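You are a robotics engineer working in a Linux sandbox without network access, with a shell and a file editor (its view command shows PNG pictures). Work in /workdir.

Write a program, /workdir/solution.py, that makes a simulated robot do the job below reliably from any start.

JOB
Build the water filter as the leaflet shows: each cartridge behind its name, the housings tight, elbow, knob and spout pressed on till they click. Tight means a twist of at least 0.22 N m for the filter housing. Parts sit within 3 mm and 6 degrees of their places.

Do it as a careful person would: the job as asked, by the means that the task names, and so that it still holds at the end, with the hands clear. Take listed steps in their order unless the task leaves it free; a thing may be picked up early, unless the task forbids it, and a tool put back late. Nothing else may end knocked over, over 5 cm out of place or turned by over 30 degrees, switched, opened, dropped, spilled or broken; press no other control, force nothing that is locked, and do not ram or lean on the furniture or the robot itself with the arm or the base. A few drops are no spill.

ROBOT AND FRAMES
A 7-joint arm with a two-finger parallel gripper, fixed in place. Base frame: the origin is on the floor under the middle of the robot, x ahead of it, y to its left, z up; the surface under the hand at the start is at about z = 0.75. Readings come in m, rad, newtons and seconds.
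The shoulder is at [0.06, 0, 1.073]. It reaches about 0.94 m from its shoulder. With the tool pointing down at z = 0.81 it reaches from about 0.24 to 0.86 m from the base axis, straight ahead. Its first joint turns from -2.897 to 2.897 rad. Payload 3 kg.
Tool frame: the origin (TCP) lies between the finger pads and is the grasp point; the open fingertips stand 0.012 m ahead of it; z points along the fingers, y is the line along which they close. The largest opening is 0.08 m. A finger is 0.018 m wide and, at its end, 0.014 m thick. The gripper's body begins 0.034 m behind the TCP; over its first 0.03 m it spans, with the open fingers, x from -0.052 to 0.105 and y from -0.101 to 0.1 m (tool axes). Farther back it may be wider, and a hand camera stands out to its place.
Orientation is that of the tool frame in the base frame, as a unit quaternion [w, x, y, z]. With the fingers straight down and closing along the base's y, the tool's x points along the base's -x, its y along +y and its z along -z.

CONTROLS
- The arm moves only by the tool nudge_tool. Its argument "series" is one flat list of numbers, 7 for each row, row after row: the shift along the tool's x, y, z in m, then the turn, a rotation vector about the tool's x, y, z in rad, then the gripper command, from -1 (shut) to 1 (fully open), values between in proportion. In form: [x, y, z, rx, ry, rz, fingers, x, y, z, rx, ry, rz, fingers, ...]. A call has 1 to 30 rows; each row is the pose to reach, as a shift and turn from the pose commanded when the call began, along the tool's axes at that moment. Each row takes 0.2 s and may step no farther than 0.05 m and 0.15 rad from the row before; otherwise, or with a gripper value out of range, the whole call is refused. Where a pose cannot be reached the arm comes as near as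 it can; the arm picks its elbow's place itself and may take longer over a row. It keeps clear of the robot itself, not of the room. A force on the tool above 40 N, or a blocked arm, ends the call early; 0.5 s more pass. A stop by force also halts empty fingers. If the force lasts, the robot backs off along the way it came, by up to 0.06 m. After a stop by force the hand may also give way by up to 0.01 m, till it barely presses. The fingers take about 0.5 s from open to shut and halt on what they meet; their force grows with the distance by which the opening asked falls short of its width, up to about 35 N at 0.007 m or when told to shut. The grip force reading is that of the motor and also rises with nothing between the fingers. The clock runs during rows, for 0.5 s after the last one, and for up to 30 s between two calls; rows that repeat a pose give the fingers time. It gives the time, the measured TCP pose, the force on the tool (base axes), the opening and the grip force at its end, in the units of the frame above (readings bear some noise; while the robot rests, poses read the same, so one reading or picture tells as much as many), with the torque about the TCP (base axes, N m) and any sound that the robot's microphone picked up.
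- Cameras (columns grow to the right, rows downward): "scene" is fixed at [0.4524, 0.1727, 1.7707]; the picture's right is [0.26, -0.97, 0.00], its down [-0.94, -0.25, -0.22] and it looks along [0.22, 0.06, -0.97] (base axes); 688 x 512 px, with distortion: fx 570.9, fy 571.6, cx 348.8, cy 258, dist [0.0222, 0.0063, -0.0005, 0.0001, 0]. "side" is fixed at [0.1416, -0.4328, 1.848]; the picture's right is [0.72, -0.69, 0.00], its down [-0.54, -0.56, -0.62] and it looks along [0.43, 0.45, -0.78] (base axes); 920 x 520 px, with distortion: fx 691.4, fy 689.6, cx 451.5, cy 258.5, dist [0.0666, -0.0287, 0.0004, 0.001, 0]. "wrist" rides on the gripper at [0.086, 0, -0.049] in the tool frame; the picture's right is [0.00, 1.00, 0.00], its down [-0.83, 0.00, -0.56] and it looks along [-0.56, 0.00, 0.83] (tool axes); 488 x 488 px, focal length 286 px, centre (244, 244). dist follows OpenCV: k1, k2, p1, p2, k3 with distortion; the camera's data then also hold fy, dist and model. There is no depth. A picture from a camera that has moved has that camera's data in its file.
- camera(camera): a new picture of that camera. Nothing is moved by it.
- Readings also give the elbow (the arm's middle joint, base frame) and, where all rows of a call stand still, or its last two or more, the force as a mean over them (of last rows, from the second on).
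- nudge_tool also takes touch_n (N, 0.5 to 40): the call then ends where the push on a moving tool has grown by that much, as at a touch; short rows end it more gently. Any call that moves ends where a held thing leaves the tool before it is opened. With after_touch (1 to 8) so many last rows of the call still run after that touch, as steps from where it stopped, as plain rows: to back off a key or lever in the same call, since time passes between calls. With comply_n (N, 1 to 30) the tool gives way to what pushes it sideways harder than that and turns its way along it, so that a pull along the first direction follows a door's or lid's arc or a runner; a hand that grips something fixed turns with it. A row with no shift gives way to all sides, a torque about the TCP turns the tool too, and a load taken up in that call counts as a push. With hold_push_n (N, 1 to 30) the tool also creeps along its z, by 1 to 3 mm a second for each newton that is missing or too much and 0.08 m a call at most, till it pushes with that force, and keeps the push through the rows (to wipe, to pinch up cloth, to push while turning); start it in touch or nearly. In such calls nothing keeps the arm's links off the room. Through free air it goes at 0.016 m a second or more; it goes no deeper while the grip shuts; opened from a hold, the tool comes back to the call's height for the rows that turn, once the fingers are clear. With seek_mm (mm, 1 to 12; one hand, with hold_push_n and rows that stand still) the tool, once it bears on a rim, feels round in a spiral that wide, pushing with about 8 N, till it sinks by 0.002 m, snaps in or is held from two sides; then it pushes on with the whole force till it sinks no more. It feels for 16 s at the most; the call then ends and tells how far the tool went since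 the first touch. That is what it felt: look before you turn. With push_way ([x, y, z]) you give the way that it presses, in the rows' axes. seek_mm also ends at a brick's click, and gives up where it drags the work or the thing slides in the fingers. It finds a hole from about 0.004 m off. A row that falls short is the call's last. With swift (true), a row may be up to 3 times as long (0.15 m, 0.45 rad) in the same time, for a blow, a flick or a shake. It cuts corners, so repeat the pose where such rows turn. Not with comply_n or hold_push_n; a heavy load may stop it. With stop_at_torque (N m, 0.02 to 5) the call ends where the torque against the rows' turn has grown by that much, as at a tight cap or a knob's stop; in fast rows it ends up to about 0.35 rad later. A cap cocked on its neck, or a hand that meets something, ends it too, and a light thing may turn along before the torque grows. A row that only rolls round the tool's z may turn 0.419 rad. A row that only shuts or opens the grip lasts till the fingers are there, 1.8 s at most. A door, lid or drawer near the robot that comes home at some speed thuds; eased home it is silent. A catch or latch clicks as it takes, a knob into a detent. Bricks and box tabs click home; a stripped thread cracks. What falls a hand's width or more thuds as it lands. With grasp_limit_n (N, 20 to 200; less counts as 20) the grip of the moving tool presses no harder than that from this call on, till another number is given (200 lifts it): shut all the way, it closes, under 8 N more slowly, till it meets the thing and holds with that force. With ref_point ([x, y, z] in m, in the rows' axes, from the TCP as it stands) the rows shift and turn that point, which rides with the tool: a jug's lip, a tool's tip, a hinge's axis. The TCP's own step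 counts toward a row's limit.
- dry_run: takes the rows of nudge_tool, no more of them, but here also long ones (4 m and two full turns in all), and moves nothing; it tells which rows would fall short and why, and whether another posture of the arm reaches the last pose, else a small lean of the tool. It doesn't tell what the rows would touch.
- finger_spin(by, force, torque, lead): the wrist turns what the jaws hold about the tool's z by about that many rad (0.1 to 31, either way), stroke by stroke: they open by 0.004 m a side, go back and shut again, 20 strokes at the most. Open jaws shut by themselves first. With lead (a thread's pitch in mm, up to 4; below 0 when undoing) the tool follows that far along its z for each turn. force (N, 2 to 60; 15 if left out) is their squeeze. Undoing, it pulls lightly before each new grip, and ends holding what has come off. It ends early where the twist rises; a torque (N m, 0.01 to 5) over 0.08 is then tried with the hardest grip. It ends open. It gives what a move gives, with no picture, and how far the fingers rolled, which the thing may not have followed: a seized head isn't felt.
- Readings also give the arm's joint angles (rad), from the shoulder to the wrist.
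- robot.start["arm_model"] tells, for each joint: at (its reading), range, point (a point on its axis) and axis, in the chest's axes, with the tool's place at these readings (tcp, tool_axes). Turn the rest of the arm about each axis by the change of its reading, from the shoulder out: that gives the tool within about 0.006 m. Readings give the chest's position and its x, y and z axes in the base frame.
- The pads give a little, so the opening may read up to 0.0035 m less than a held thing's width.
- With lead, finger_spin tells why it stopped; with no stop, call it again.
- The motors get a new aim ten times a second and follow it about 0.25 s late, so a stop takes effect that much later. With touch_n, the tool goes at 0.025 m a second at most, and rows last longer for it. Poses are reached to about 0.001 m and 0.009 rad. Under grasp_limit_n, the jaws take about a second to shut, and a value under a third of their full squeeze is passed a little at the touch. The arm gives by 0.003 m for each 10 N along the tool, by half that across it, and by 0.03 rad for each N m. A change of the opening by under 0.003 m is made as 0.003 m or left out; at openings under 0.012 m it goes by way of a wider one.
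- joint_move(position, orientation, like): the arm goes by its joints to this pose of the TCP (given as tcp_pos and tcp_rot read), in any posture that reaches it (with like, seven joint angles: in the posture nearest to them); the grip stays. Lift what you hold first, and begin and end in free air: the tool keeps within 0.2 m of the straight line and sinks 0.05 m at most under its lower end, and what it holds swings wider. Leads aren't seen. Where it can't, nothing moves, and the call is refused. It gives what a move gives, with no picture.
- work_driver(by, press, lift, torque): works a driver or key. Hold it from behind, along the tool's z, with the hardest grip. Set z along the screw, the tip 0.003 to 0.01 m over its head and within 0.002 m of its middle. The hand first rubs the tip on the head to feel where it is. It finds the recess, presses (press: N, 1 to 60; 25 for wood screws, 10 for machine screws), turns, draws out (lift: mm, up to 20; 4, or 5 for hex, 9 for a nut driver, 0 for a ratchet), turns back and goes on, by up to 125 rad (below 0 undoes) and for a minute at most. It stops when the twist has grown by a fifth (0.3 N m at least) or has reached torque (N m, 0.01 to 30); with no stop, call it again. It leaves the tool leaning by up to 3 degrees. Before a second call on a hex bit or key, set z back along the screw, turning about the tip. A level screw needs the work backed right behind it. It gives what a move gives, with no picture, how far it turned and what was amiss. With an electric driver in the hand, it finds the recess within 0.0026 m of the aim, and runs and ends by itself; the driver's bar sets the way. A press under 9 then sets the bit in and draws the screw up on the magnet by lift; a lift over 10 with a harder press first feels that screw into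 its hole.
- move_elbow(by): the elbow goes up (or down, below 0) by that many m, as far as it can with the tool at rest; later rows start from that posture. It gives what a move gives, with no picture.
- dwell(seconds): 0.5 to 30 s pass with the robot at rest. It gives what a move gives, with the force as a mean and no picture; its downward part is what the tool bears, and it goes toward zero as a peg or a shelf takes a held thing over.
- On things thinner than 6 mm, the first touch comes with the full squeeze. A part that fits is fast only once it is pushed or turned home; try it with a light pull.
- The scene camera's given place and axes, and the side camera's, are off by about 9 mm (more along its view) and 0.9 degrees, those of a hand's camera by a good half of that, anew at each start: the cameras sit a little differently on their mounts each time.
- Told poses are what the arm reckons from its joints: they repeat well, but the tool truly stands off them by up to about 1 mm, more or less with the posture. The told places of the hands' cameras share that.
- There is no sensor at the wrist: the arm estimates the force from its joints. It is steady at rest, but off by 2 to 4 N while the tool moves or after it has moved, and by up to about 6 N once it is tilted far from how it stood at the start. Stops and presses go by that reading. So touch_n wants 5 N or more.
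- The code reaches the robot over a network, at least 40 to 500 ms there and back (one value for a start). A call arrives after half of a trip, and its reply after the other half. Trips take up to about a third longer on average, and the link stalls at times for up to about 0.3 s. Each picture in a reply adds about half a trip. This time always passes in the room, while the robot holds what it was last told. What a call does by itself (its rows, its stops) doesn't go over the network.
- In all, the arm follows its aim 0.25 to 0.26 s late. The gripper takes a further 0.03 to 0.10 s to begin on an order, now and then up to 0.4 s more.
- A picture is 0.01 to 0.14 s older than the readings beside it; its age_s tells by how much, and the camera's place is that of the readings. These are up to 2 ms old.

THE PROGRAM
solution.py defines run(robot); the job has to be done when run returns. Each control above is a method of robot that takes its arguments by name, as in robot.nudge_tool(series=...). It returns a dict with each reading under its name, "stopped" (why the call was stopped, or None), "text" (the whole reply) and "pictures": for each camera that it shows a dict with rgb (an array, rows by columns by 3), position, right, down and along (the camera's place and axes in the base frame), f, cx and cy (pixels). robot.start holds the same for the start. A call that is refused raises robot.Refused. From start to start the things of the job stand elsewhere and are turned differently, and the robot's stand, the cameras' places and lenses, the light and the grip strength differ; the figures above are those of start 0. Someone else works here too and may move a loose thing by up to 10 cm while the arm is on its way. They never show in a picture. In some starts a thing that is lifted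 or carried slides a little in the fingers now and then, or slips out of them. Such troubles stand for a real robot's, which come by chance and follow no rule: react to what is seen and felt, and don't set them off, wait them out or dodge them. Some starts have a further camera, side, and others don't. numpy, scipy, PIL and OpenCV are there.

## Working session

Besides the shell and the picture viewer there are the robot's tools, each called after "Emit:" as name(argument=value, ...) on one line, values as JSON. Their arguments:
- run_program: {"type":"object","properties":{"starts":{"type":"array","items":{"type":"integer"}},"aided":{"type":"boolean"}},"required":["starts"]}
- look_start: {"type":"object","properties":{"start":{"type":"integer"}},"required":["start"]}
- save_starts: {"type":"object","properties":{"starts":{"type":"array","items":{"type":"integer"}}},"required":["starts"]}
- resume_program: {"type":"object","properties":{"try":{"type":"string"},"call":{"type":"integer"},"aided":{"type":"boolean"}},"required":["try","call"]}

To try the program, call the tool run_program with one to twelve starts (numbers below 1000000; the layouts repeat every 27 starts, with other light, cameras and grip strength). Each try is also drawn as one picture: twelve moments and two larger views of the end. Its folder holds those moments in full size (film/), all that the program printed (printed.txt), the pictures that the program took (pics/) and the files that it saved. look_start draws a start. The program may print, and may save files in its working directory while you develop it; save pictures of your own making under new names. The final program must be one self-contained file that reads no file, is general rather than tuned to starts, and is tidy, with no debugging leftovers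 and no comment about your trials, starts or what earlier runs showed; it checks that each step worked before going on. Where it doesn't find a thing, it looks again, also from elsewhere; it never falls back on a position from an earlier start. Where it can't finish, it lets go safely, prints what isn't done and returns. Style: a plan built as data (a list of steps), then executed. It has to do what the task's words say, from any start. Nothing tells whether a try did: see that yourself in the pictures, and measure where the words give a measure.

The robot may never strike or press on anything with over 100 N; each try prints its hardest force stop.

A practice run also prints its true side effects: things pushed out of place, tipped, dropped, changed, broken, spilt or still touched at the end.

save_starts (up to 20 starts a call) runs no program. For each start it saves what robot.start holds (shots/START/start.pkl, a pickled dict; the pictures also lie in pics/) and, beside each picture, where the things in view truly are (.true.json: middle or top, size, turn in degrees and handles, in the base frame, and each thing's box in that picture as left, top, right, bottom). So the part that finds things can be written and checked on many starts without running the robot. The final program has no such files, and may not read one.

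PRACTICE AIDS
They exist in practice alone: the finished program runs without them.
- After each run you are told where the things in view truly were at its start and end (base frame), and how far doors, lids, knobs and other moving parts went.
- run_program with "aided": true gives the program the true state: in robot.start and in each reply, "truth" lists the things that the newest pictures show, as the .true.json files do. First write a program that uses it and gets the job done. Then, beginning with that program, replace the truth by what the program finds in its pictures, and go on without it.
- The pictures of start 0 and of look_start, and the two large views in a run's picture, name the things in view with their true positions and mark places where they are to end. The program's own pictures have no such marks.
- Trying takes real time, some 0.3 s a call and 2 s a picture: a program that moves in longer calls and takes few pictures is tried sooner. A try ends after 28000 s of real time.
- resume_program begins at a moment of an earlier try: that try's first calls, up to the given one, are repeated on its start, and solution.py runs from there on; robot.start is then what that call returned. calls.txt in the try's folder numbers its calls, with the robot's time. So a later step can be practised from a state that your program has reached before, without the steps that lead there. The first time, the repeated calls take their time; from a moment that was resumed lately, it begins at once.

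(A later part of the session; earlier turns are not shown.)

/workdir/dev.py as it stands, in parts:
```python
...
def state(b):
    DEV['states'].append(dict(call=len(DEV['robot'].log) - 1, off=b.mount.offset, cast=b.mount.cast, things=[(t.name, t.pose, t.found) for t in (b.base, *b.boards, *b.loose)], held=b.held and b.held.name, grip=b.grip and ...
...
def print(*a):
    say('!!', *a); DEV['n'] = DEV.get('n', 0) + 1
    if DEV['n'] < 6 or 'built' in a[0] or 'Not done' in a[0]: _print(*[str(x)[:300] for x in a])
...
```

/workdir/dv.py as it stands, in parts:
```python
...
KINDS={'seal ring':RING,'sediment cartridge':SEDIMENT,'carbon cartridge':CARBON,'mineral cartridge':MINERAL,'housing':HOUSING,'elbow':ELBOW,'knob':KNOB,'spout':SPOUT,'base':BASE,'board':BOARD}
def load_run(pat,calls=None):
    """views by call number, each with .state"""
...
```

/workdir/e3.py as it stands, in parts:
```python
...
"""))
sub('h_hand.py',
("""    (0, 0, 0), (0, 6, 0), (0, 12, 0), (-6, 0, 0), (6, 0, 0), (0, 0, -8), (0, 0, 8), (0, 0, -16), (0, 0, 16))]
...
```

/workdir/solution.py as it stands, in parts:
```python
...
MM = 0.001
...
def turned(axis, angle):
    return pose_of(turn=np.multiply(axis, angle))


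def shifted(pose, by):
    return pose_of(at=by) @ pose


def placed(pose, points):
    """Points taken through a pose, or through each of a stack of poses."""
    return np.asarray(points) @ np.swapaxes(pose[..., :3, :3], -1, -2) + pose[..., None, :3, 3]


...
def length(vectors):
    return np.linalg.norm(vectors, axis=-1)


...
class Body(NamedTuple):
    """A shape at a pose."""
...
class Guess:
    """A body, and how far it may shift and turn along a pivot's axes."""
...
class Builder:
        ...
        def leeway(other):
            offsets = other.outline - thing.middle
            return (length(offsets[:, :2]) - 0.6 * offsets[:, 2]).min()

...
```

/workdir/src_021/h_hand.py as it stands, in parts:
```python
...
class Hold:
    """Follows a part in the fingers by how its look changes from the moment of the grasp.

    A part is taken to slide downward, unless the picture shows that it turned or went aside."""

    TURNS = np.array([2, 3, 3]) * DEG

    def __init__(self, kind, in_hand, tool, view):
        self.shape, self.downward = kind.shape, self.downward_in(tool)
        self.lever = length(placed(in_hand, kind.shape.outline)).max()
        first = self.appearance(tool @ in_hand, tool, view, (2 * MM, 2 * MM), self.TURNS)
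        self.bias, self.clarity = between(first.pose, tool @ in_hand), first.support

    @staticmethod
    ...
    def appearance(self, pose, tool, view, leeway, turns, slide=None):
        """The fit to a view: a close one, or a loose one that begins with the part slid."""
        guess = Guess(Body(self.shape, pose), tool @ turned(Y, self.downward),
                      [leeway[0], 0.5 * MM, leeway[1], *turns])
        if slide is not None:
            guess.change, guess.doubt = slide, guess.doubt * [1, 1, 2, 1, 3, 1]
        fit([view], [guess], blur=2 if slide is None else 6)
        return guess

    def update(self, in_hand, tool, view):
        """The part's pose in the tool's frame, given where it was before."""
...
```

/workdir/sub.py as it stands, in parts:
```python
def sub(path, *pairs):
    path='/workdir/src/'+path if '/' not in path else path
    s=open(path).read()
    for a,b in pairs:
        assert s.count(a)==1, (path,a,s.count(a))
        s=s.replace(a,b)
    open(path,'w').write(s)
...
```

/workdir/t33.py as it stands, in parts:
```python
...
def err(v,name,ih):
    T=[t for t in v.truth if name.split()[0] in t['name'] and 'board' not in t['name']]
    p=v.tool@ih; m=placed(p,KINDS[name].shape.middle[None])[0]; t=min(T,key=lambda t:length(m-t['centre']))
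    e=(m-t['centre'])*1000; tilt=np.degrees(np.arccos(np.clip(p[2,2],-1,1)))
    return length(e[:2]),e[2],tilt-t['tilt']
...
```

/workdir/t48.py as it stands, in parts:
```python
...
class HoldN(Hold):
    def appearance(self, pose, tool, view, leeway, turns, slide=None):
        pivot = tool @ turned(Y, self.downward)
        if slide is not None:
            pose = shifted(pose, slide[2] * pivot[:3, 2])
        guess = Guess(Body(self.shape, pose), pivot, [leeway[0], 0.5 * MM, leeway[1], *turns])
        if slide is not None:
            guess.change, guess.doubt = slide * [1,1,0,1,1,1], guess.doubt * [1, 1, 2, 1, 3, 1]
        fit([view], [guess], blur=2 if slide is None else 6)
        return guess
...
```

```bash
cd /workdir && tail -5 o1.txt; cat src/b_parts.py
```

```text
  new [[3.4, 2.4, 3.9], [3.2, 2.2, 3.9], [2.7, 2.0, 3.4], [5.3, -0.6, 0.5]]
025_start109 knob [719, 721, 724, 726] 
  old [[0.9, -2.4, 1.3], [1.0, -3.4, -0.3], [1.0, -2.9, 0.1]] 
  new [[0.9, -2.4, 1.3], [0.8, -6.7, -0.4], [1.2, -6.2, -0.1]]
025_start109 15; 

# ---------------------------------------------------------------------------------------------
# The parts: shapes (given in mm), ways to rest and ways to be gripped
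# ---------------------------------------------------------------------------------------------

class Cone(NamedTuple):
    """A cylinder or cone. `edges` names what shows: rims a and b, and the sides s."""
    a: tuple
    b: tuple
    radius_a: float
    radius_b: float
    colour: str = ""
    edges: str = "abs"
    opaque: bool = True
    bulky: bool = True


class Grip(NamedTuple):
    tool: np.ndarray
    width: float
    opening: float
    cost: float


def upright(bottom, top, radius, colour="", edges="abs", at=(0, 0), top_radius=None, **flags):
    return Cone((*at, bottom), (*at, top), radius, top_radius or radius, colour, edges, **flags)


def mark(height, radius, at=(0, 0)):
    """The rim of a hole."""
    return upright(height - 0.1, height, radius, edges="b", at=at, opaque=False, bulky=False)


def pipe(points, radius, colour, edges="s", **flags):
    return [Cone(a, b, radius, radius, colour, edges, **flags) for a, b in zip(points, points[1:])]


def rounded_edge(half_x, half_y, height, radius):
    x, y, z = half_x - radius, half_y - radius, height - radius
    return pipe([(-x, -y, z), (x, -y, z), (x, y, z), (-x, y, z), (-x, -y, z)], radius, "")


class Shape:
    """Cones, perhaps on a slab (half length, half width, height, colour), sampled in metres."""

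    def __init__(self, cones, slab=None):
        self.slab = None if slab is None else np.array(slab[:3]) * MM
        rims, sides, coats, skin, solids = [], [], [], [], []
        for cone in cones:
            a, b = np.array(cone.a) * MM, np.array(cone.b) * MM
            radii = np.array([cone.radius_a, cone.radius_b]) * MM
            axis, span = unit(b - a), length(b - a)
            for name, centre, radius in zip("ab", (a, b), radii):
                if name in cone.edges:
                    out = circle(axis, int(14 + radius / (1.2 * MM)))
                    rims.append(np.c_[centre + radius * out, np.cross(axis, out)])
            if "s" in cone.edges:
                count = int(np.clip(span / (3 * MM), 1, 10 + span / (16 * MM)))
                sides += [np.r_[a + share * (b - a), axis, np.interp(share, (0, 1), radii)]
                          for share in (np.arange(count) + 0.5) / count]
            if cone.colour:
                coats += [(cone.colour, point) for point in self.surface(a, b, radii, 6 * MM, 0.7)]
            if cone.bulky:
                skin.append(self.surface(a, b, radii, 1.3 * MM, 0.0))
            if cone.opaque:
                solids.append(np.r_[a, axis, span, radii.min()])
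        if slab is not None:
            x, y, z = self.slab
            faces = box_points((-slab[0], slab[0]), (-slab[1], slab[1]), (0, slab[2]), 1.5)
            skin.append(faces[faces[:, 2] > 0])
            across = np.linspace(-0.93, 0.93, 9)
            coats += [(slab[3], point) for point in lattice(across * x, across * y, [z])]
        self.rims, self.sides = np.vstack(rims or [np.empty((0, 6))]), np.reshape(sides, (-1, 7))
        self.solids = np.reshape(solids, (-1, 8))
        self.skin = np.vstack(skin)
        self.coat = np.array([point for _, point in coats])
        self.coat_colour = np.array([colour for colour, _ in coats])
        self.ground = "wood" if slab is not None and slab[3] == "green" else "ground"
        self.middle = (self.skin.min(0) + self.skin.max(0)) / 2
        self.size = length(self.skin - self.middle).max()

    @property
    def outline(self):
        return some(self.skin, 300)

    def joined(self, other, pose):
        """This shape with another one fixed to it."""
        whole = copy.copy(self)
        for name in ("rims", "sides", "solids", "skin", "coat"):
            rows = getattr(other, name).copy()
            rows[:, :3] = placed(pose, rows[:, :3])
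            if rows.shape[1] > 3:
                rows[:, 3:6] = rows[:, 3:6] @ pose[:3, :3].T
            setattr(whole, name, np.vstack([getattr(self, name), rows]))
        whole.coat_colour = np.concatenate([self.coat_colour, other.coat_colour])
        whole.size = length(whole.skin - whole.middle).max()
        return whole

    @staticmethod
    def surface(a, b, radii, spacing, lid_from):
        """Points on a cone's wall and on its lids."""
        axis = unit(b - a)
        count = max(1, int(np.ceil(length(b - a) / spacing)))
        hoops = [(a + share * (b - a), np.interp(share, (0, 1), radii))
                 for share in ((np.arange(count) + 0.5) / count if lid_from else
                               np.linspace(0, 1, count + 1))]
        for centre, radius in zip((a, b), radii):
            hoops += [(centre, r) for r in ([lid_from * radius] if lid_from else
                                            np.arange(0, radius, spacing))]
        return np.vstack([centre + radius * circle(axis, int(3 + 2 * np.pi * radius / spacing))
                          for centre, radius in hoops])


def grips_at(point, closing, width, leans, cost=0.0, clearance=10, backs=(0,)):
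    """Grips on a point (mm) with the fingers closing along an axis and leaning about it."""
    facing = turned(Z, np.arctan2(-closing[0], closing[1]))
    return [Grip(pose_of(np.array(point) * MM) @ facing @ turned(Y, lean * DEG) @ DOWNWARD
                 @ pose_of(-back * MM * Z), width * MM, min(width + 2 * clearance, 80) * MM,
                 cost + 0.12 * back)
            for lean in leans for back in backs]


def both_ways(point, closing, *args, **options):
    """The same grips with the camera on either side."""
    return grips_at(point, closing, *args, **options) + grips_at(point, -closing, *args, **options)


@dataclass(eq=False)
class Kind:
    """A kind of thing.

    likely: the likeness from which it counts as seen; rests: its poses on level ground at height
    zero, upright first; spacing: the step of a search for it; play: how far its height and tilt
    stray from a rest; faults: how it may sit amiss on its seat; rise: how far it may stand above
    those poses or its seat; stemmed: it stands upright only in a holder; squat: it can be let go
    tilted.
    """
    shape: Shape
    likely: float
    rests: tuple = (np.eye(4),)
    grips: tuple = ()
    round: bool = False
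    spacing: float = 3.5 * MM
    play: tuple = (1 * MM, 0.4 * DEG)
    faults: tuple = ()
    rise: float = 3 * MM
    stemmed: bool = False
    squat: bool = False

    def spins_freely(self, pose):
        """Whether turning it about the vertical changes nothing."""
        return self.round and abs(pose[2, 2]) > 0.9


def lying(radius, side=1):
    return pose_of(radius * MM * Z, side * 90 * DEG * Y)


def while_lying(radius, places, cost, leans=(0,)):
    """Grips from above that serve to shift a lying part. Places: (point, closing axis, width)."""
    return [grip._replace(tool=between(lying(radius, side), grip.tool))
            for side in (1, -1) for (along, across), closing, width in places
            for clearance, extra in ((8, 0), (4, 2))
            for grip in both_ways((side * along, across, radius), closing, width, leans,
                                  cost + extra, clearance, (12 - 0.6 * radius, 12 - 0.3 * radius))]


BOSSES = [(-88, 28), (0, 28), (88, 28)]
INLET, VALVE, OUTLET = (-108, -46), (0, -46), (108, -46)
PLATE_TOP, BOSS_TOP, SOCKET_TOP = 28, 42, 44
LEANS = range(-60, 61, 10)
STEEP_LEANS = [*range(-65, -24, 5), *range(25, 66, 5)]
SIDE_LEANS = [*range(-135, -74, 15), *range(75, 136, 15)]
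TWISTED = tuple(turned(Z, angle * DEG) for angle in (-10, 10))

BASE = Kind(
    Shape(rounded_edge(135, 70, PLATE_TOP, 3)
          + [cone for at in BOSSES for cone in (
              upright(PLATE_TOP, 39.7, 23.8, "grey", at=at),
              upright(39.7, BOSS_TOP, 23.8, "", "b", at, 21.9),
              upright(BOSS_TOP, 55, 6, "", "s", at, bulky=False),
              upright(55, 58, 6, "", "b", at, 3, bulky=False))]
          + [cone for at in (INLET, OUTLET) for cone in (
              upright(PLATE_TOP, SOCKET_TOP, 11.7, "grey", at=at), mark(SOCKET_TOP, 8.2, at))]
          + [upright(PLATE_TOP, 33.3, 12, "grey", at=VALVE),
             upright(33.3, 45, 4, "", "s", VALVE)],
          slab=(135, 70, PLATE_TOP, "grey")),
    likely=0.45, spacing=8 * MM,
    grips=[grip for point, width, cost in (((0, 28, 42.5), 47.6, 0), ((*VALVE, 47.5), 8, 6),
                                           ((*OUTLET, 45), 23.4, 9))
           for closing in (X, Y) for grip in both_ways(point, closing, width, (-20, 0, 20), cost, 7,
                                                       backs=(0, 3))])

BOARD = Kind(Shape(rounded_edge(160, 105, 8, 1), slab=(160, 105, 8, "green")), likely=0.3,
             spacing=12 * MM)
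HOLDER = Shape([upright(0, 16, 14.4, "green"), mark(16, 6.5)])
HOLDERS = [(-100, 58, 8), (115, 58, 8)]

RING = Kind(
    Shape([upright(0.4, 3.6, r, edges="ab", opaque=False, bulky=False) for r in (29, 24.8)]
          + pipe([(*26.9 * heading(angle)[:2], 2) for angle in spread(0, 2 * np.pi, 0.4)],
                 2.05, "red", "")),
    grips=[Grip(pose_of((0, 27 * MM, tips * MM)) @ turned(X, -roll * DEG) @ turned(Z, side)
                @ DOWNWARD @ pose_of(-12 * MM * Z), 4.4 * MM, 16 * MM, cost + 0.1 * roll)
           for tips, cost in ((-0.3, 0.0), (0.8, 1.0)) for roll in (0, 4, 8, 12)
           for side in (0, np.pi)],
    likely=0.36, rests=(np.eye(4), pose_of(8 * MM * Z)), round=True, spacing=2 * MM,
    play=(3 * MM, 3 * DEG), rise=0.7 * MM,
    faults=tuple(pose_of(6.7 * MM * Z, 14 * DEG * axis) for axis in circle(Z, 10)))
SEAL_PRESS, = grips_at((0, 0, 15.5), Y, 50, (0,), clearance=12)


def cartridge(colour, body_colour, likely):
    return Kind(
        Shape([upright(0, 5, 20.8, colour), upright(5, 85, 19.8, body_colour, "s"),
               upright(85, 90, 20.8, colour), mark(90, 6.5), mark(0, 6.5)]),
        likely, rests=(np.eye(4), lying(20.8)), round=True,
        grips=grips_at((0, 0, 72), Y, 40, LEANS, clearance=12, backs=(0, 4))
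        + [grip for height in (20, 45, 70) for clearance, back in ((10, 0), (4, 6))
           for grip in grips_at((0, 0, height), Y, 40, SIDE_LEANS, 1.0, clearance, (back,))])


SEDIMENT = cartridge("white", "white", 0.47)
CARBON = cartridge("black", "black", 0.35)
MINERAL = cartridge("orange", "grit", 0.55)

CAP_GRIP, = grips_at((0, 0, 127), Y, 40, (0,))
HOUSING = Kind(
    Shape([upright(0, 14.5, 29.2, "blue"), upright(14.5, 104, 28, "", "s"),
           upright(104, 110, 28.4, "blue"), upright(110, 126, 20, "blue", "as"),
           upright(126, 128, 20, "blue", "b", top_radius=18)]),
    likely=0.42, rests=(np.eye(4), lying(29)), round=True,
    grips=grips_at((0, 0, 125.5), Y, 40, range(-20, 21, 10), backs=(0, 2.5))
    + grips_at((0, 0, 105), Y, 57, LEANS, cost=2.5)
    + [grip for height in (35, 65, 90) for clearance, back in ((10, 0), (4, 6))
       for grip in grips_at((0, 0, height), Y, 56.5, SIDE_LEANS, 2.5, clearance, (back,))])

KNOB = Kind(
    Shape([upright(0, 18.5, 14.7, "blue"), upright(18.5, 20, 14.7, "blue", "", top_radius=13),
           mark(0, 4.2)]),
    likely=0.45, rests=(np.eye(4), lying(14.6), pose_of(20 * MM * Z, np.pi * Y)),
    round=True, squat=True, spacing=3 * MM,
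    grips=grips_at((0, 0, 10), Y, 29.3, range(-150, 151, 10), clearance=8, backs=(4.5, 7, 9)))

ELBOW = Kind(
    Shape([upright(0, 1.8, 4.3, "", "a", top_radius=6), upright(1.8, 14, 6, "white", "s"),
           upright(14, 40, 9.5, "white"), Cone((0, -6, 32), (0, -26, 32), 8, 8, "white", "bs"),
           Cone((0, -26, 32), (0, -30, 32), 7, 7, "blue", "bs")]),
    rests=(np.eye(4), lying(9.5), lying(9.5, -1), pose_of(40 * MM * Z, np.pi * Y)),
    grips=both_ways((0, 0, 30), X, 19, LEANS, clearance=8, backs=(0, 3))
    + both_ways((0, -10.2, 32), Y, 39.5, STEEP_LEANS, cost=1.0, clearance=7, backs=(5, 8, 11))
    + both_ways((0, -10.2, 29), Y, 39.5, (-150, -135, 135, 150), cost=1.0, clearance=7,
                backs=(6, 9, 12))
    + while_lying(9.5, [((36, -10.2), Y, 39.5), ((20, 0), X, 40), ((20, 5), X, 40),
                        ((32, -23), X, 16)], cost=1.0),
    likely=0.38, spacing=3 * MM, play=(2 * MM, 4 * DEG), faults=TWISTED, stemmed=True, squat=True)

SPOUT_RISE = [(0, -30 + 30 * np.cos(a), 135 + 30 * np.sin(a)) for a in spread(0, np.pi / 2, 0.3)]
SPOUT_FALL = [(0, -42 - 19 * np.sin(a), 146 + 19 * np.cos(a)) for a in spread(0, np.pi / 2, 0.4)]
TUBE = 4.75
SPOUT = Kind(
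    Shape([upright(0, 1.8, 4.3, "", "a", top_radius=6), upright(1.8, 14, 6, "chrome", "s"),
           upright(14, 40, 12.8, "grey"), upright(40, 135, TUBE, "chrome", "s"),
           *pipe(SPOUT_RISE[:-1], TUBE, "chrome"),
           *pipe(SPOUT_RISE[-2:] + SPOUT_FALL[:2], TUBE, "grey"),
           *pipe(SPOUT_FALL[1:], TUBE, "chrome"),
           Cone(SPOUT_FALL[-1], (0, -61, 127), TUBE, TUBE, "chrome", "bs")]),
    rests=(pose_of(2 * MM * Z, 2.8 * DEG * X),
           *(pose_of(height * MM * Z, side * slope * DEG * Y)
             for height, slope in ((15.4, 93.6), (13, 90)) for side in (1, -1))),
    grips=grips_at((0, -2, 144), X, 10, (0,), clearance=9)
    + grips_at((0, -2, 144), -X, 10, (0,), cost=5.0, clearance=9)
    + both_ways((0, 0, 116), Y, 10, (-65, -55, -45, 45, 55, 65), 2.0, clearance=7,
                backs=(7, 9, 10.5))
    + both_ways((0, 0, 102), Y, 10, (-65, -60, 60, 65), 2.0, clearance=7, backs=(7, 9, 10.5))
    + while_lying(13, [((29, 0), Y, 26)], 1.0, (-20, 0, 20))
    + while_lying(5, [((along, 0), Y, 10) for along in (65, 95, 120)], 2.0, (-20, 0, 20)),
    likely=0.33, play=(3 * MM, 3 * DEG), faults=TWISTED, stemmed=True)
```

```bash
cd /workdir && grep -n -A2 "025_start" o1.txt | cut -c1-200 | tail -30
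```

```text
22:019_start58 15; 019_start66 14; 019_start70 14; 019_start76 19; 019_start79 13; 019_start83 13; 019_start84 13; 019_start88 13; 025_start107 carbon cartridge [261, 266] 
23-  old [[2.2, 20.4, 0.4]] 
24-  new [[2.2, -0.2, 0.5]]
25:025_start107 elbow [496, 498, 504, 506] 
26-  old [[0.1, -0.4, 1.4], [0.4, 0.8, 2.0], [1.0, 1.6, 5.0]] 
27-  new [[0.1, -0.4, 1.4], [1.1, -6.2, -0.2], [1.8, -6.6, 3.5]]
28:025_start107 knob [600, 602, 605, 608] 
29-  old [[0.5, -5.6, 4.1], [0.7, -4.7, -0.1], [1.6, -4.7, -3.8]] 
30-  new [[0.5, -5.6, 4.1], [0.7, -10.7, 0.0], [1.8, -10.7, -3.7]]
31:025_start107 15; 025_start109 carbon cartridge [242, 247, 250, 252, 339] 
32-  old [[0.5, 22.3, 0.3], [0.6, 22.1, 0.3], [0.2, 21.9, 0.5], [7.5, 8.4, 7.5]] 
33-  new [[3.4, 2.4, 3.9], [3.2, 2.2, 3.9], [2.7, 2.0, 3.4], [5.3, -0.6, 0.5]]
34:025_start109 knob [719, 721, 724, 726] 
35-  old [[0.9, -2.4, 1.3], [1.0, -3.4, -0.3], [1.0, -2.9, 0.1]] 
36-  new [[0.9, -2.4, 1.3], [0.8, -6.7, -0.4], [1.2, -6.2, -0.1]]
37:025_start109 15; 
```

```bash
cd /workdir && export OMP_NUM_THREADS=1 && cp -r src src_025 && python - <<'E'
from sub import *
sub('h_hand.py',
('''    A part is taken to slide downward, unless the picture shows that it turned or went aside."""
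''','''    A part is taken to slide downward, unless the picture shows that it turned or went aside.
    A long slide is readily believed only of a big part, whose outline cannot be mistaken."""
'''),
('''        self.lever = length(placed(in_hand, kind.shape.outline)).max()
''','''        self.is_big = kind.round and kind.shape.size > 0.04
        self.lever = length(placed(in_hand, kind.shape.outline)).max()
'''),
('''        guess = Guess(Body(self.shape, pose), tool @ turned(Y, self.downward),
                      [leeway[0], 0.5 * MM, leeway[1], *turns])
''','''        pivot = tool @ turned(Y, self.downward)
        if slide is not None and self.is_big:
            pose, slide = shifted(pose, slide[2] * pivot[:3, 2]), slide * [1, 1, 0, 1, 1, 1]
        guess = Guess(Body(self.shape, pose), pivot, [leeway[0], 0.5 * MM, leeway[1], *turns])
'''))
E
python t37.py | tail -1; python t37.py | grep moved; cat > t49.py <<'E'
from t33 import *
for pat,s in (('025_start109',[242,247]),('025_start107',[261,266]),('019_start58',[281,283]),('018_start68',[517,519,524,527])):
    V=load_run(pat,s); v0=V[s[0]]; name=v0.held.name; ih0=ih=np.linalg.inv(v0.state['grip'][0]); h=Hold(KINDS[name],ih0,v0.tool,v0)
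    for c in s[1:]:
        ih=h.update(ih,V[c].tool,V[c]); print(pat,name,h.is_big,c,np.round(err(V[c],name,ih),1),'slid',round(length((ih@np.linalg.inv(ih0))[:3,3])*1000,1))
E
python t49.py; cat src/*.py > solution.py && awk 'length>100' solution.py | wc -l && python -c "import solution" && grep -c "INJECT\|say(" solution.py
```

```text
tcp slide 26.64493326852131
moved [  0.915   3.881 -26.607]
025_start109 carbon cartridge True 247 [3.4 2.4 3.9] slid 20.0
025_start107 carbon cartridge True 266 [ 2.2 -0.2  0.5] slid 20.6
019_start58 housing True 283 [ 1.  -1.2  1.4] slid 26.3
018_start68 knob False 519 [ 0.2 -0.9  0.6] slid 0.0
018_start68 knob False 524 [ 0.8 -0.2  2.7] slid 0.1
018_start68 knob False 527 [ 1.  -1.1 -2.1] slid 0.2
0
0
```

Emit:
run_program(starts=[117,118,119,120,121,122,123,124,125], aided=false)

```text
start 117: the program ran to its end; ended at 2115 s after 945 calls; force stops 0; side effects: none; picture: runs/026_start117/film.png
truly, at the start (base frame, m): filter base middle [0.716, 0.147, 0.779], turned -106.0 degrees; seal ring middle [0.577, 0.374, 0.768], turned 90.0 degrees; sediment cartridge middle [0.773, 0.474, 0.803], turned 90.0 degrees; seal ring middle [0.675, 0.374, 0.768], turned 90.0 degrees; carbon cartridge middle [0.596, 0.481, 0.803], turned -103.0 degrees; seal ring middle [0.773, 0.374, 0.768], turned 90.0 degrees; mineral cartridge middle [0.675, 0.474, 0.803], turned 90.0 degrees; filter housing middle [0.561, -0.086, 0.822], turned 89.0 degrees; filter housing middle [0.653, -0.108, 0.822], turned -159.0 degrees; filter housing middle [0.751, -0.102, 0.822], turned -109.0 degrees; inlet elbow middle [0.547, -0.192, 0.78], turned -91.0 degrees; valve knob middle [0.663, -0.208, 0.768], turned 26.0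 degrees; filter spout middle [0.741, -0.196, 0.844], turned -91.0 degrees; cartridge board middle [0.675, 0.422, 0.758], turned -90.0 degrees; napkin middle [0.617, 0.614, 0.77], its own corners [[0.641, 0.593, 0.751], [0.505, 0.586, 0.77], [0.535, 0.632, 0.814], [0.758, 0.634, 0.756]], 21% lying open
truly, at the end (base frame, m): filter base middle [0.716, 0.147, 0.779], turned -106.0 degrees; seal ring middle [0.719, 0.055, 0.78], turned 167.0 degrees; sediment cartridge middle [0.768, 0.224, 0.837], turned 164.0 degrees; seal ring middle [0.768, 0.225, 0.78], turned -32.0 degrees; carbon cartridge middle [0.743, 0.139, 0.837], turned -89.0 degrees; seal ring middle [0.744, 0.139, 0.78], turned 41.0 degrees; mineral cartridge middle [0.709, 0.568, 0.775], turned -67.0 degrees; filter housing middle [0.561, -0.086, 0.822], turned 89.0 degrees; filter housing middle [0.653, -0.108, 0.822], turned -159.0 degrees; filter housing middle [0.751, -0.102, 0.822], turned -109.0 degrees; inlet elbow middle [0.547, -0.192, 0.78], turned -91.0 degrees; valve knob middle [0.663, -0.208, 0.768], turned 26.0 degrees; filter spout middle [0.741, -0.196, 0.844], turned -91.0 degrees; napkin middle [0.617, 0.614, 0.77], its own corners [[0.641, 0.593, 0.751], [0.505, 0.586, 0.77], [0.536, 0.632, 0.814], [0.758, 0.633, 0.757]], 21% lying open; cartridge board middle [0.677, 0.422, 0.758], turned -90.0 degrees
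mineral cartridge: the part slipped from the fingers
mineral cartridge: the mineral cartridge is nowhere to be seen
mineral cartridge: the mineral cartridge is nowhere to be seen
mineral cartridge: the mineral cartridge is nowhere to be seen
mineral cartridge: the mineral cartridge is nowhere to be seen
mineral cartridge: the mineral cartridge is nowhere to be seen
mineral cartridge: the mineral cartridge is nowhere to be seen
mineral cartridge: the mineral cartridge is nowhere to be seen
mineral cartridge: the mineral cartridge is nowhere to be seen
mineral cartridge: the mineral cartridge is nowhere to be seen
mineral cartridge: the mineral cartridge is nowhere to be seen
mineral cartridge: the mineral cartridge is nowhere to be seen
Not done: mineral cartridge, housing, housing, housing, elbow, knob, spout

start 118: the program ran to its end; ended at 1394 s after 546 calls; force stops 0; side effects: none; picture: runs/026_start118/film.png
truly, at the start (base frame, m): filter base middle [0.613, -0.014, 0.779], turned 176.0 degrees; seal ring middle [0.577, 0.274, 0.768], turned 90.0 degrees; sediment cartridge middle [0.773, 0.374, 0.803], turned 90.0 degrees; seal ring middle [0.675, 0.274, 0.768], turned 90.0 degrees; carbon cartridge middle [0.577, 0.374, 0.803], turned 90.0 degrees; seal ring middle [0.773, 0.274, 0.768], turned 90.0 degrees; mineral cartridge middle [0.675, 0.374, 0.803], turned 90.0 degrees; filter housing middle [0.571, -0.175, 0.822], turned 89.0 degrees; filter housing middle [0.669, -0.176, 0.822], turned 89.0 degrees; filter housing middle [0.767, -0.177, 0.822], turned 89.0 degrees; inlet elbow middle [0.524, -0.286, 0.767], turned -68.0 degrees; valve knob middle [0.655, -0.282, 0.768], turned 89.0 degrees; filter spout middle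 [0.752, -0.284, 0.844], turned -91.0 degrees; housing board middle [0.668, -0.224, 0.762], turned -91.0 degrees
truly, at the end (base frame, m): filter base middle [0.611, -0.015, 0.779], turned 174.0 degrees; seal ring middle [0.609, -0.043, 0.78], turned 27.0 degrees; sediment cartridge middle [0.696, -0.051, 0.837], turned 10.0 degrees; seal ring middle [0.522, -0.035, 0.78], turned 9.0 degrees; carbon cartridge middle [0.609, -0.043, 0.837], turned 69.0 degrees; seal ring middle [0.696, -0.052, 0.78], turned -92.0 degrees; mineral cartridge middle [0.521, -0.034, 0.837], turned -95.0 degrees; filter housing middle [0.521, -0.035, 0.846], turned -36.0 degrees; filter housing middle [0.696, -0.052, 0.846], turned -36.0 degrees; filter housing middle [0.609, -0.043, 0.846], turned -171.0 degrees; inlet elbow middle [0.724, 0.03, 0.8], turned 175.0 degrees; valve knob middle [0.616, 0.03, 0.794], turned -65.0 degrees; filter spout middle [0.511, 0.067, 0.865], turned 175.0 degrees; cartridge board middle [0.675, 0.322, 0.758], turned -90.0 degrees
The water filter is built.

start 119: the program ran to its end; ended at 1297 s after 518 calls; force stops 0; side effects: none; picture: runs/026_start119/film.png
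truly, at the start (base frame, m): filter base middle [0.608, -0.023, 0.779], turned -162.0 degrees; seal ring middle [0.567, 0.207, 0.768], turned 95.0 degrees; sediment cartridge middle [0.753, 0.325, 0.803], turned 95.0 degrees; seal ring middle [0.665, 0.216, 0.768], turned 95.0 degrees; carbon cartridge middle [0.537, 0.312, 0.803], turned -94.0 degrees; seal ring middle [0.762, 0.226, 0.768], turned 95.0 degrees; mineral cartridge middle [0.637, 0.314, 0.803], turned 65.0 degrees; filter housing middle [0.565, -0.215, 0.822], turned 85.0 degrees; filter housing middle [0.663, -0.223, 0.822], turned 85.0 degrees; filter housing middle [0.746, -0.248, 0.822], turned 158.0 degrees; inlet elbow middle [0.545, -0.319, 0.78], turned -95.0 degrees; valve knob middle [0.642, -0.328, 0.768], turned 85.0 degrees; filter spout middle [0.738, -0.336, 0.844], turned -95.0 degrees; housing board middle [0.659, -0.271, 0.762], turned -95.0 degrees
truly, at the end (base frame, m): filter base middle [0.61, -0.025, 0.779], turned -161.0 degrees; seal ring middle [0.702, -0.023, 0.78], turned 175.0 degrees; sediment cartridge middle [0.702, -0.022, 0.837], turned -5.0 degrees; seal ring middle [0.619, -0.051, 0.78], turned -70.0 degrees; carbon cartridge middle [0.619, -0.051, 0.837], turned 121.0 degrees; seal ring middle [0.536, -0.08, 0.78], turned 53.0 degrees; mineral cartridge middle [0.536, -0.079, 0.837], turned 9.0 degrees; filter housing middle [0.702, -0.023, 0.846], turned 57.0 degrees; filter housing middle [0.619, -0.051, 0.846], turned -59.0 degrees; filter housing middle [0.536, -0.08, 0.846], turned -86.0 degrees; inlet elbow middle [0.694, 0.063, 0.8], turned -160.0 degrees; valve knob middle [0.595, 0.019, 0.794], turned -16.0 degrees; filter spout middle [0.484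, 0.009, 0.865], turned -160.0 degrees; cartridge board middle [0.66, 0.264, 0.758], turned -85.0 degrees
The water filter is built.

start 120: the program ran to its end; ended at 1558 s after 607 calls; force stops 0; side effects: none; picture: runs/026_start120/film.png
truly, at the start (base frame, m): filter base middle [0.61, 0.037, 0.779], turned 93.0 degrees; seal ring middle [0.558, 0.275, 0.768], turned 93.0 degrees; sediment cartridge middle [0.749, 0.384, 0.803], turned 93.0 degrees; seal ring middle [0.656, 0.279, 0.768], turned 93.0 degrees; carbon cartridge middle [0.553, 0.375, 0.803], turned 93.0 degrees; seal ring middle [0.754, 0.284, 0.768], turned 93.0 degrees; mineral cartridge middle [0.637, 0.37, 0.803], turned -26.0 degrees; filter housing middle [0.595, -0.155, 0.822], turned 11.0 degrees; filter housing middle [0.675, -0.18, 0.822], turned 90.0 degrees; filter housing middle [0.767, -0.165, 0.822], turned -30.0 degrees; inlet elbow middle [0.565, -0.286, 0.78], turned -90.0 degrees; valve knob middle [0.663, -0.286, 0.768], turned 90.0 degrees; filter spout middle [0.803, -0.31, 0.763], turned -50.0 degrees; checked towel middle [0.655, -0.45, 0.773], its own corners [[0.659, -0.444, 0.751], [0.725, -0.378, 0.756], [0.62, -0.444, 0.78], [0.524, -0.427, 0.751]], 20% lying open; housing board middle [0.675, -0.228, 0.762], turned -90.0 degrees
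truly, at the end (base frame, m): filter base middle [0.607, 0.037, 0.779], turned 92.0 degrees; seal ring middle [0.576, 0.123, 0.78], turned -24.0 degrees; sediment cartridge middle [0.583, -0.052, 0.837], turned 50.0 degrees; seal ring middle [0.58, 0.036, 0.78], turned 124.0 degrees; carbon cartridge middle [0.58, 0.037, 0.837], turned -25.0 degrees; seal ring middle [0.583, -0.052, 0.78], turned -55.0 degrees; mineral cartridge middle [0.576, 0.123, 0.837], turned -159.0 degrees; filter housing middle [0.583, -0.052, 0.846], turned 104.0 degrees; filter housing middle [0.579, 0.036, 0.846], turned -42.0 degrees; filter housing middle [0.576, 0.124, 0.846], turned -72.0 degrees; inlet elbow middle [0.668, -0.069, 0.8], turned 94.0 degrees; valve knob middle [0.653, 0.039, 0.794], turned 152.0 degrees; filter spout middle [0.676, 0.148, 0.865], turned 93.0 degrees; cartridge board middle [0.654, 0.327, 0.758], turned -87.0 degrees; filter leaflet middle [0.951, 0.026, 0.883], turned -91.0 degrees
spout: it has slid in the fingers
spout: it has slid in the fingers
spout: it has slid in the fingers
The water filter is built.

start 121: the program ran to its end; ended at 646 s after 243 calls; force stops 0; side effects: none; picture: runs/026_start121/film.png
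truly, at the start (base frame, m): filter base middle [0.726, 0.099, 0.779], turned -177.0 degrees; seal ring middle [0.627, 0.324, 0.768], turned 90.0 degrees; sediment cartridge middle [0.84, 0.422, 0.803], turned -40.0 degrees; seal ring middle [0.725, 0.324, 0.768], turned 90.0 degrees; carbon cartridge middle [0.623, 0.439, 0.803], turned 50.0 degrees; seal ring middle [0.823, 0.324, 0.768], turned 90.0 degrees; mineral cartridge middle [0.74, 0.436, 0.803], turned -170.0 degrees; filter housing middle [0.61, -0.127, 0.822], turned 86.0 degrees; filter housing middle [0.708, -0.135, 0.822], turned 86.0 degrees; filter housing middle [0.806, -0.142, 0.822], turned 86.0 degrees; inlet elbow middle [0.59, -0.232, 0.78], turned -94.0 degrees; valve knob middle [0.688, -0.24, 0.768], turned 86.0 degrees; filter spout middle [0.8, -0.227, 0.768], turned 176.0 degrees; housing board middle [0.704, -0.183, 0.762], turned -94.0 degrees; checked towel middle [0.705, -0.4, 0.773], its own corners [[0.709, -0.394, 0.751], [0.775, -0.328, 0.756], [0.67, -0.394, 0.78], [0.574, -0.377, 0.751]], 20% lying open
truly, at the end (base frame, m): filter base middle [0.66, 0.066, 0.779], turned 180.0 degrees; seal ring middle [0.742, 0.053, 0.789], turned 147.0 degrees; sediment cartridge middle [0.84, 0.422, 0.803], turned -40.0 degrees; seal ring middle [0.725, 0.324, 0.768], turned 90.0 degrees; carbon cartridge middle [0.623, 0.439, 0.803], turned 50.0 degrees; seal ring middle [0.823, 0.324, 0.768], turned 90.0 degrees; mineral cartridge middle [0.74, 0.436, 0.803], turned -170.0 degrees; filter housing middle [0.61, -0.127, 0.822], turned 86.0 degrees; filter housing middle [0.708, -0.135, 0.822], turned 86.0 degrees; filter housing middle [0.806, -0.142, 0.822], turned 86.0 degrees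; inlet elbow middle [0.59, -0.232, 0.78], turned -94.0 degrees; valve knob middle [0.688, -0.24, 0.768], turned 86.0 degrees; filter spout middle [0.8, -0.227, 0.768], turned 176.0 degrees; filter leaflet middle [0.995, 0.097, 0.883], turned -90.0 degrees; housing board middle [0.704, -0.183, 0.762], turned -94.0 degrees; cartridge board middle [0.725, 0.372, 0.758], turned -90.0 degrees
seal ring: the part slipped from the fingers
seal ring: the fingers met something on their way to it
seal ring: the fingers met something on their way to it
seal ring: the fingers met something on their way to it
seal ring: the fingers met something on their way to it
seal ring: the fingers met something on their way to it
seal ring: the fingers met something on their way to it
seal ring: the fingers met something on their way to it
seal ring: the fingers met something on their way to it
seal ring: the fingers met something on their way to it
seal ring: the fingers met something on their way to it
Not done: seal ring, seal ring, seal ring, sediment cartridge, carbon cartridge, mineral cartridge, housing, housing, housing, elbow, knob, spout

start 122: the program ran to its end; ended at 1848 s after 687 calls; force stops 0; side effects: none; picture: runs/026_start122/film.png
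truly, at the start (base frame, m): filter base middle [0.609, -0.297, 0.779], turned 141.0 degrees; seal ring middle [0.678, -0.099, 0.768], turned 50.0 degrees; sediment cartridge middle [0.888, -0.127, 0.803], turned 0.0 degrees; seal ring middle [0.754, -0.162, 0.768], turned 50.0 degrees; carbon cartridge middle [0.742, -0.022, 0.803], turned 50.0 degrees; seal ring middle [0.829, -0.225, 0.768], turned 50.0 degrees; mineral cartridge middle [0.818, -0.085, 0.803], turned 50.0 degrees; filter housing middle [0.354, -0.408, 0.822], turned 52.0 degrees; filter housing middle [0.431, -0.469, 0.822], turned 52.0 degrees; filter housing middle [0.524, -0.523, 0.822], turned -165.0 degrees; inlet elbow middle [0.28, -0.471, 0.767], turned 174.0 degrees; valve knob middle [0.357, -0.545, 0.768], turned 52.0 degrees; filter spout middle [0.446, -0.628, 0.763], turned -87.0 degrees; housing board middle [0.402, -0.506, 0.762], turned -128.0 degrees
truly, at the end (base frame, m): filter base middle [0.571, -0.288, 0.779], turned 137.0 degrees; seal ring middle [0.615, -0.37, 0.78], turned -53.0 degrees; sediment cartridge middle [0.616, -0.369, 0.837], turned -103.0 degrees; seal ring middle [0.487, -0.249, 0.78], turned -23.0 degrees; carbon cartridge middle [0.552, -0.308, 0.837], turned 97.0 degrees; seal ring middle [0.552, -0.309, 0.78], turned -21.0 degrees; mineral cartridge middle [0.488, -0.248, 0.837], turned -8.0 degrees; filter housing middle [0.488, -0.248, 0.846], turned -52.0 degrees; filter housing middle [0.552, -0.309, 0.846], turned -93.0 degrees; filter housing middle [0.615, -0.369, 0.846], turned 35.0 degrees; inlet elbow middle [0.688, -0.322, 0.8], turned 135.0 degrees; valve knob middle [0.602, -0.255, 0.794], turned -109.0 degrees; filter spout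 middle [0.542, -0.161, 0.865], turned 137.0 degrees; cartridge board middle [0.784, -0.125, 0.758], turned -130.0 degrees
The water filter is built.

start 123: the program ran to its end; ended at 1353 s after 525 calls; force stops 0; side effects: none; picture: runs/026_start123/film.png
truly, at the start (base frame, m): filter base middle [0.626, 0.127, 0.779], turned -170.0 degrees; seal ring middle [0.556, 0.302, 0.768], turned 97.0 degrees; sediment cartridge middle [0.738, 0.426, 0.803], turned 97.0 degrees; seal ring middle [0.654, 0.314, 0.768], turned 97.0 degrees; carbon cartridge middle [0.544, 0.401, 0.803], turned 97.0 degrees; seal ring middle [0.751, 0.326, 0.768], turned 97.0 degrees; mineral cartridge middle [0.651, 0.426, 0.803], turned -98.0 degrees; filter housing middle [0.569, -0.13, 0.822], turned 90.0 degrees; filter housing middle [0.667, -0.129, 0.822], turned 90.0 degrees; filter housing middle [0.755, -0.134, 0.822], turned 78.0 degrees; inlet elbow middle [0.558, -0.236, 0.78], turned -90.0 degrees; valve knob middle [0.673, -0.246, 0.768], turned -97.0 degrees; filter spout middle [0.752, -0.235, 0.844], turned -90.0 degrees; cartridge board middle [0.648, 0.362, 0.758], turned -83.0 degrees
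truly, at the end (base frame, m): filter base middle [0.625, 0.126, 0.779], turned -171.0 degrees; seal ring middle [0.716, 0.112, 0.78], turned -118.0 degrees; sediment cartridge middle [0.716, 0.113, 0.837], turned 17.0 degrees; seal ring middle [0.629, 0.098, 0.78], turned 166.0 degrees; carbon cartridge middle [0.629, 0.099, 0.837], turned 31.0 degrees; seal ring middle [0.542, 0.084, 0.78], turned 136.0 degrees; mineral cartridge middle [0.543, 0.085, 0.837], turned 107.0 degrees; filter housing middle [0.716, 0.112, 0.846], turned 117.0 degrees; filter housing middle [0.629, 0.098, 0.846], turned -42.0 degrees; filter housing middle [0.542, 0.084, 0.846], turned -15.0 degrees; inlet elbow middle [0.722, 0.199, 0.8], turned -171.0 degrees; valve knob middle [0.617, 0.171, 0.794], turned 123.0 degrees; filter spout middle [0.507, 0.18, 0.865], turned -171.0 degrees; cartridge board middle [0.648, 0.362, 0.758], turned -83.0 degrees
The water filter is built.

start 124: the program ran to its end; ended at 1463 s after 595 calls; force stops 0; side effects: none; picture: runs/026_start124/film.png
truly, at the start (base frame, m): filter base middle [0.674, 0.143, 0.779], turned 1.0 degrees; seal ring middle [0.567, 0.315, 0.768], turned 93.0 degrees; sediment cartridge middle [0.758, 0.423, 0.803], turned 93.0 degrees; seal ring middle [0.664, 0.319, 0.768], turned 93.0 degrees; carbon cartridge middle [0.562, 0.415, 0.803], turned 93.0 degrees; seal ring middle [0.762, 0.323, 0.768], turned 93.0 degrees; mineral cartridge middle [0.66, 0.419, 0.803], turned 93.0 degrees; filter housing middle [0.563, -0.15, 0.822], turned 20.0 degrees; filter housing middle [0.645, -0.14, 0.822], turned 91.0 degrees; filter housing middle [0.763, -0.14, 0.822], turned -103.0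 degrees; inlet elbow middle [0.537, -0.248, 0.78], turned -89.0 degrees; valve knob middle [0.635, -0.246, 0.768], turned 91.0 degrees; filter spout middle [0.791, -0.259, 0.763], turned -23.0 degrees; housing board middle [0.646, -0.188, 0.762], turned -89.0 degrees; checked towel middle [0.655, -0.4, 0.773], its own corners [[0.659, -0.394, 0.751], [0.725, -0.328, 0.756], [0.62, -0.394, 0.78], [0.524, -0.377, 0.751]], 20% lying open
truly, at the end (base frame, m): filter base middle [0.674, 0.143, 0.779], turned 1.0 degrees; seal ring middle [0.761, 0.172, 0.78], turned 153.0 degrees; sediment cartridge middle [0.585, 0.169, 0.837], turned 154.0 degrees; seal ring middle [0.673, 0.171, 0.78], turned 3.0 degrees; carbon cartridge middle [0.673, 0.17, 0.837], turned -132.0 degrees; seal ring middle [0.586, 0.169, 0.78], turned -13.0 degrees; mineral cartridge middle [0.761, 0.172, 0.837], turned -177.0 degrees; filter housing middle [0.761, 0.172, 0.846], turned 52.0 degrees; filter housing middle [0.586, 0.169, 0.846], turned 3.0 degrees; filter housing middle [0.674, 0.171, 0.846], turned 172.0 degrees; inlet elbow middle [0.567, 0.085, 0.8], turned 0.0 degrees; valve knob middle [0.675, 0.097, 0.794], turned 62.0 degrees; filter spout middle [0.783, 0.072, 0.865], turned 2.0 degrees; filter leaflet middle [0.947, 0.089, 0.883], turned -91.0 degrees; housing board middle [0.646, -0.188, 0.762], turned -89.0 degrees
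The water filter is built.

start 125: the program ran to its end; ended at 1281 s after 503 calls; force stops 0; side effects: none; picture: runs/026_start125/film.png
truly, at the start (base frame, m): filter base middle [0.647, 0.001, 0.779], turned -133.0 degrees; seal ring middle [0.558, 0.225, 0.768], turned 90.0 degrees; sediment cartridge middle [0.754, 0.325, 0.803], turned 90.0 degrees; seal ring middle [0.656, 0.225, 0.768], turned 90.0 degrees; carbon cartridge middle [0.558, 0.325, 0.803], turned 90.0 degrees; seal ring middle [0.754, 0.225, 0.768], turned 90.0 degrees; mineral cartridge middle [0.656, 0.325, 0.803], turned 90.0 degrees; filter housing middle [0.562, -0.223, 0.822], turned 89.0 degrees; filter housing middle [0.671, -0.212, 0.822], turned 16.0 degrees; filter housing middle [0.758, -0.228, 0.822], turned 89.0 degrees; inlet elbow middle [0.547, -0.329, 0.78], turned -91.0 degrees; valve knob middle [0.645, -0.331, 0.768], turned 89.0 degrees; filter spout middle [0.741, -0.334, 0.844], turned -92.0 degrees
truly, at the end (base frame, m): filter base middle [0.647, 0.001, 0.779], turned -134.0 degrees; seal ring middle [0.607, -0.082, 0.78], turned 179.0 degrees; sediment cartridge middle [0.728, 0.045, 0.837], turned 47.0 degrees; seal ring middle [0.729, 0.045, 0.78], turned 134.0 degrees; carbon cartridge middle [0.667, -0.019, 0.837], turned 91.0 degrees; seal ring middle [0.668, -0.018, 0.78], turned 79.0 degrees; mineral cartridge middle [0.607, -0.082, 0.837], turned -13.0 degrees; filter housing middle [0.668, -0.018, 0.846], turned 90.0 degrees; filter housing middle [0.728, 0.045, 0.846], turned -6.0 degrees; filter housing middle [0.607, -0.082, 0.846], turned 100.0 degrees; inlet elbow middle [0.681, 0.118, 0.8], turned -133.0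 degrees; valve knob middle [0.614, 0.033, 0.794], turned 0.0 degrees; filter spout middle [0.52, -0.027, 0.865], turned -134.0 degrees; housing board middle [0.659, -0.274, 0.762], turned -91.0 degrees
The water filter is built.
```

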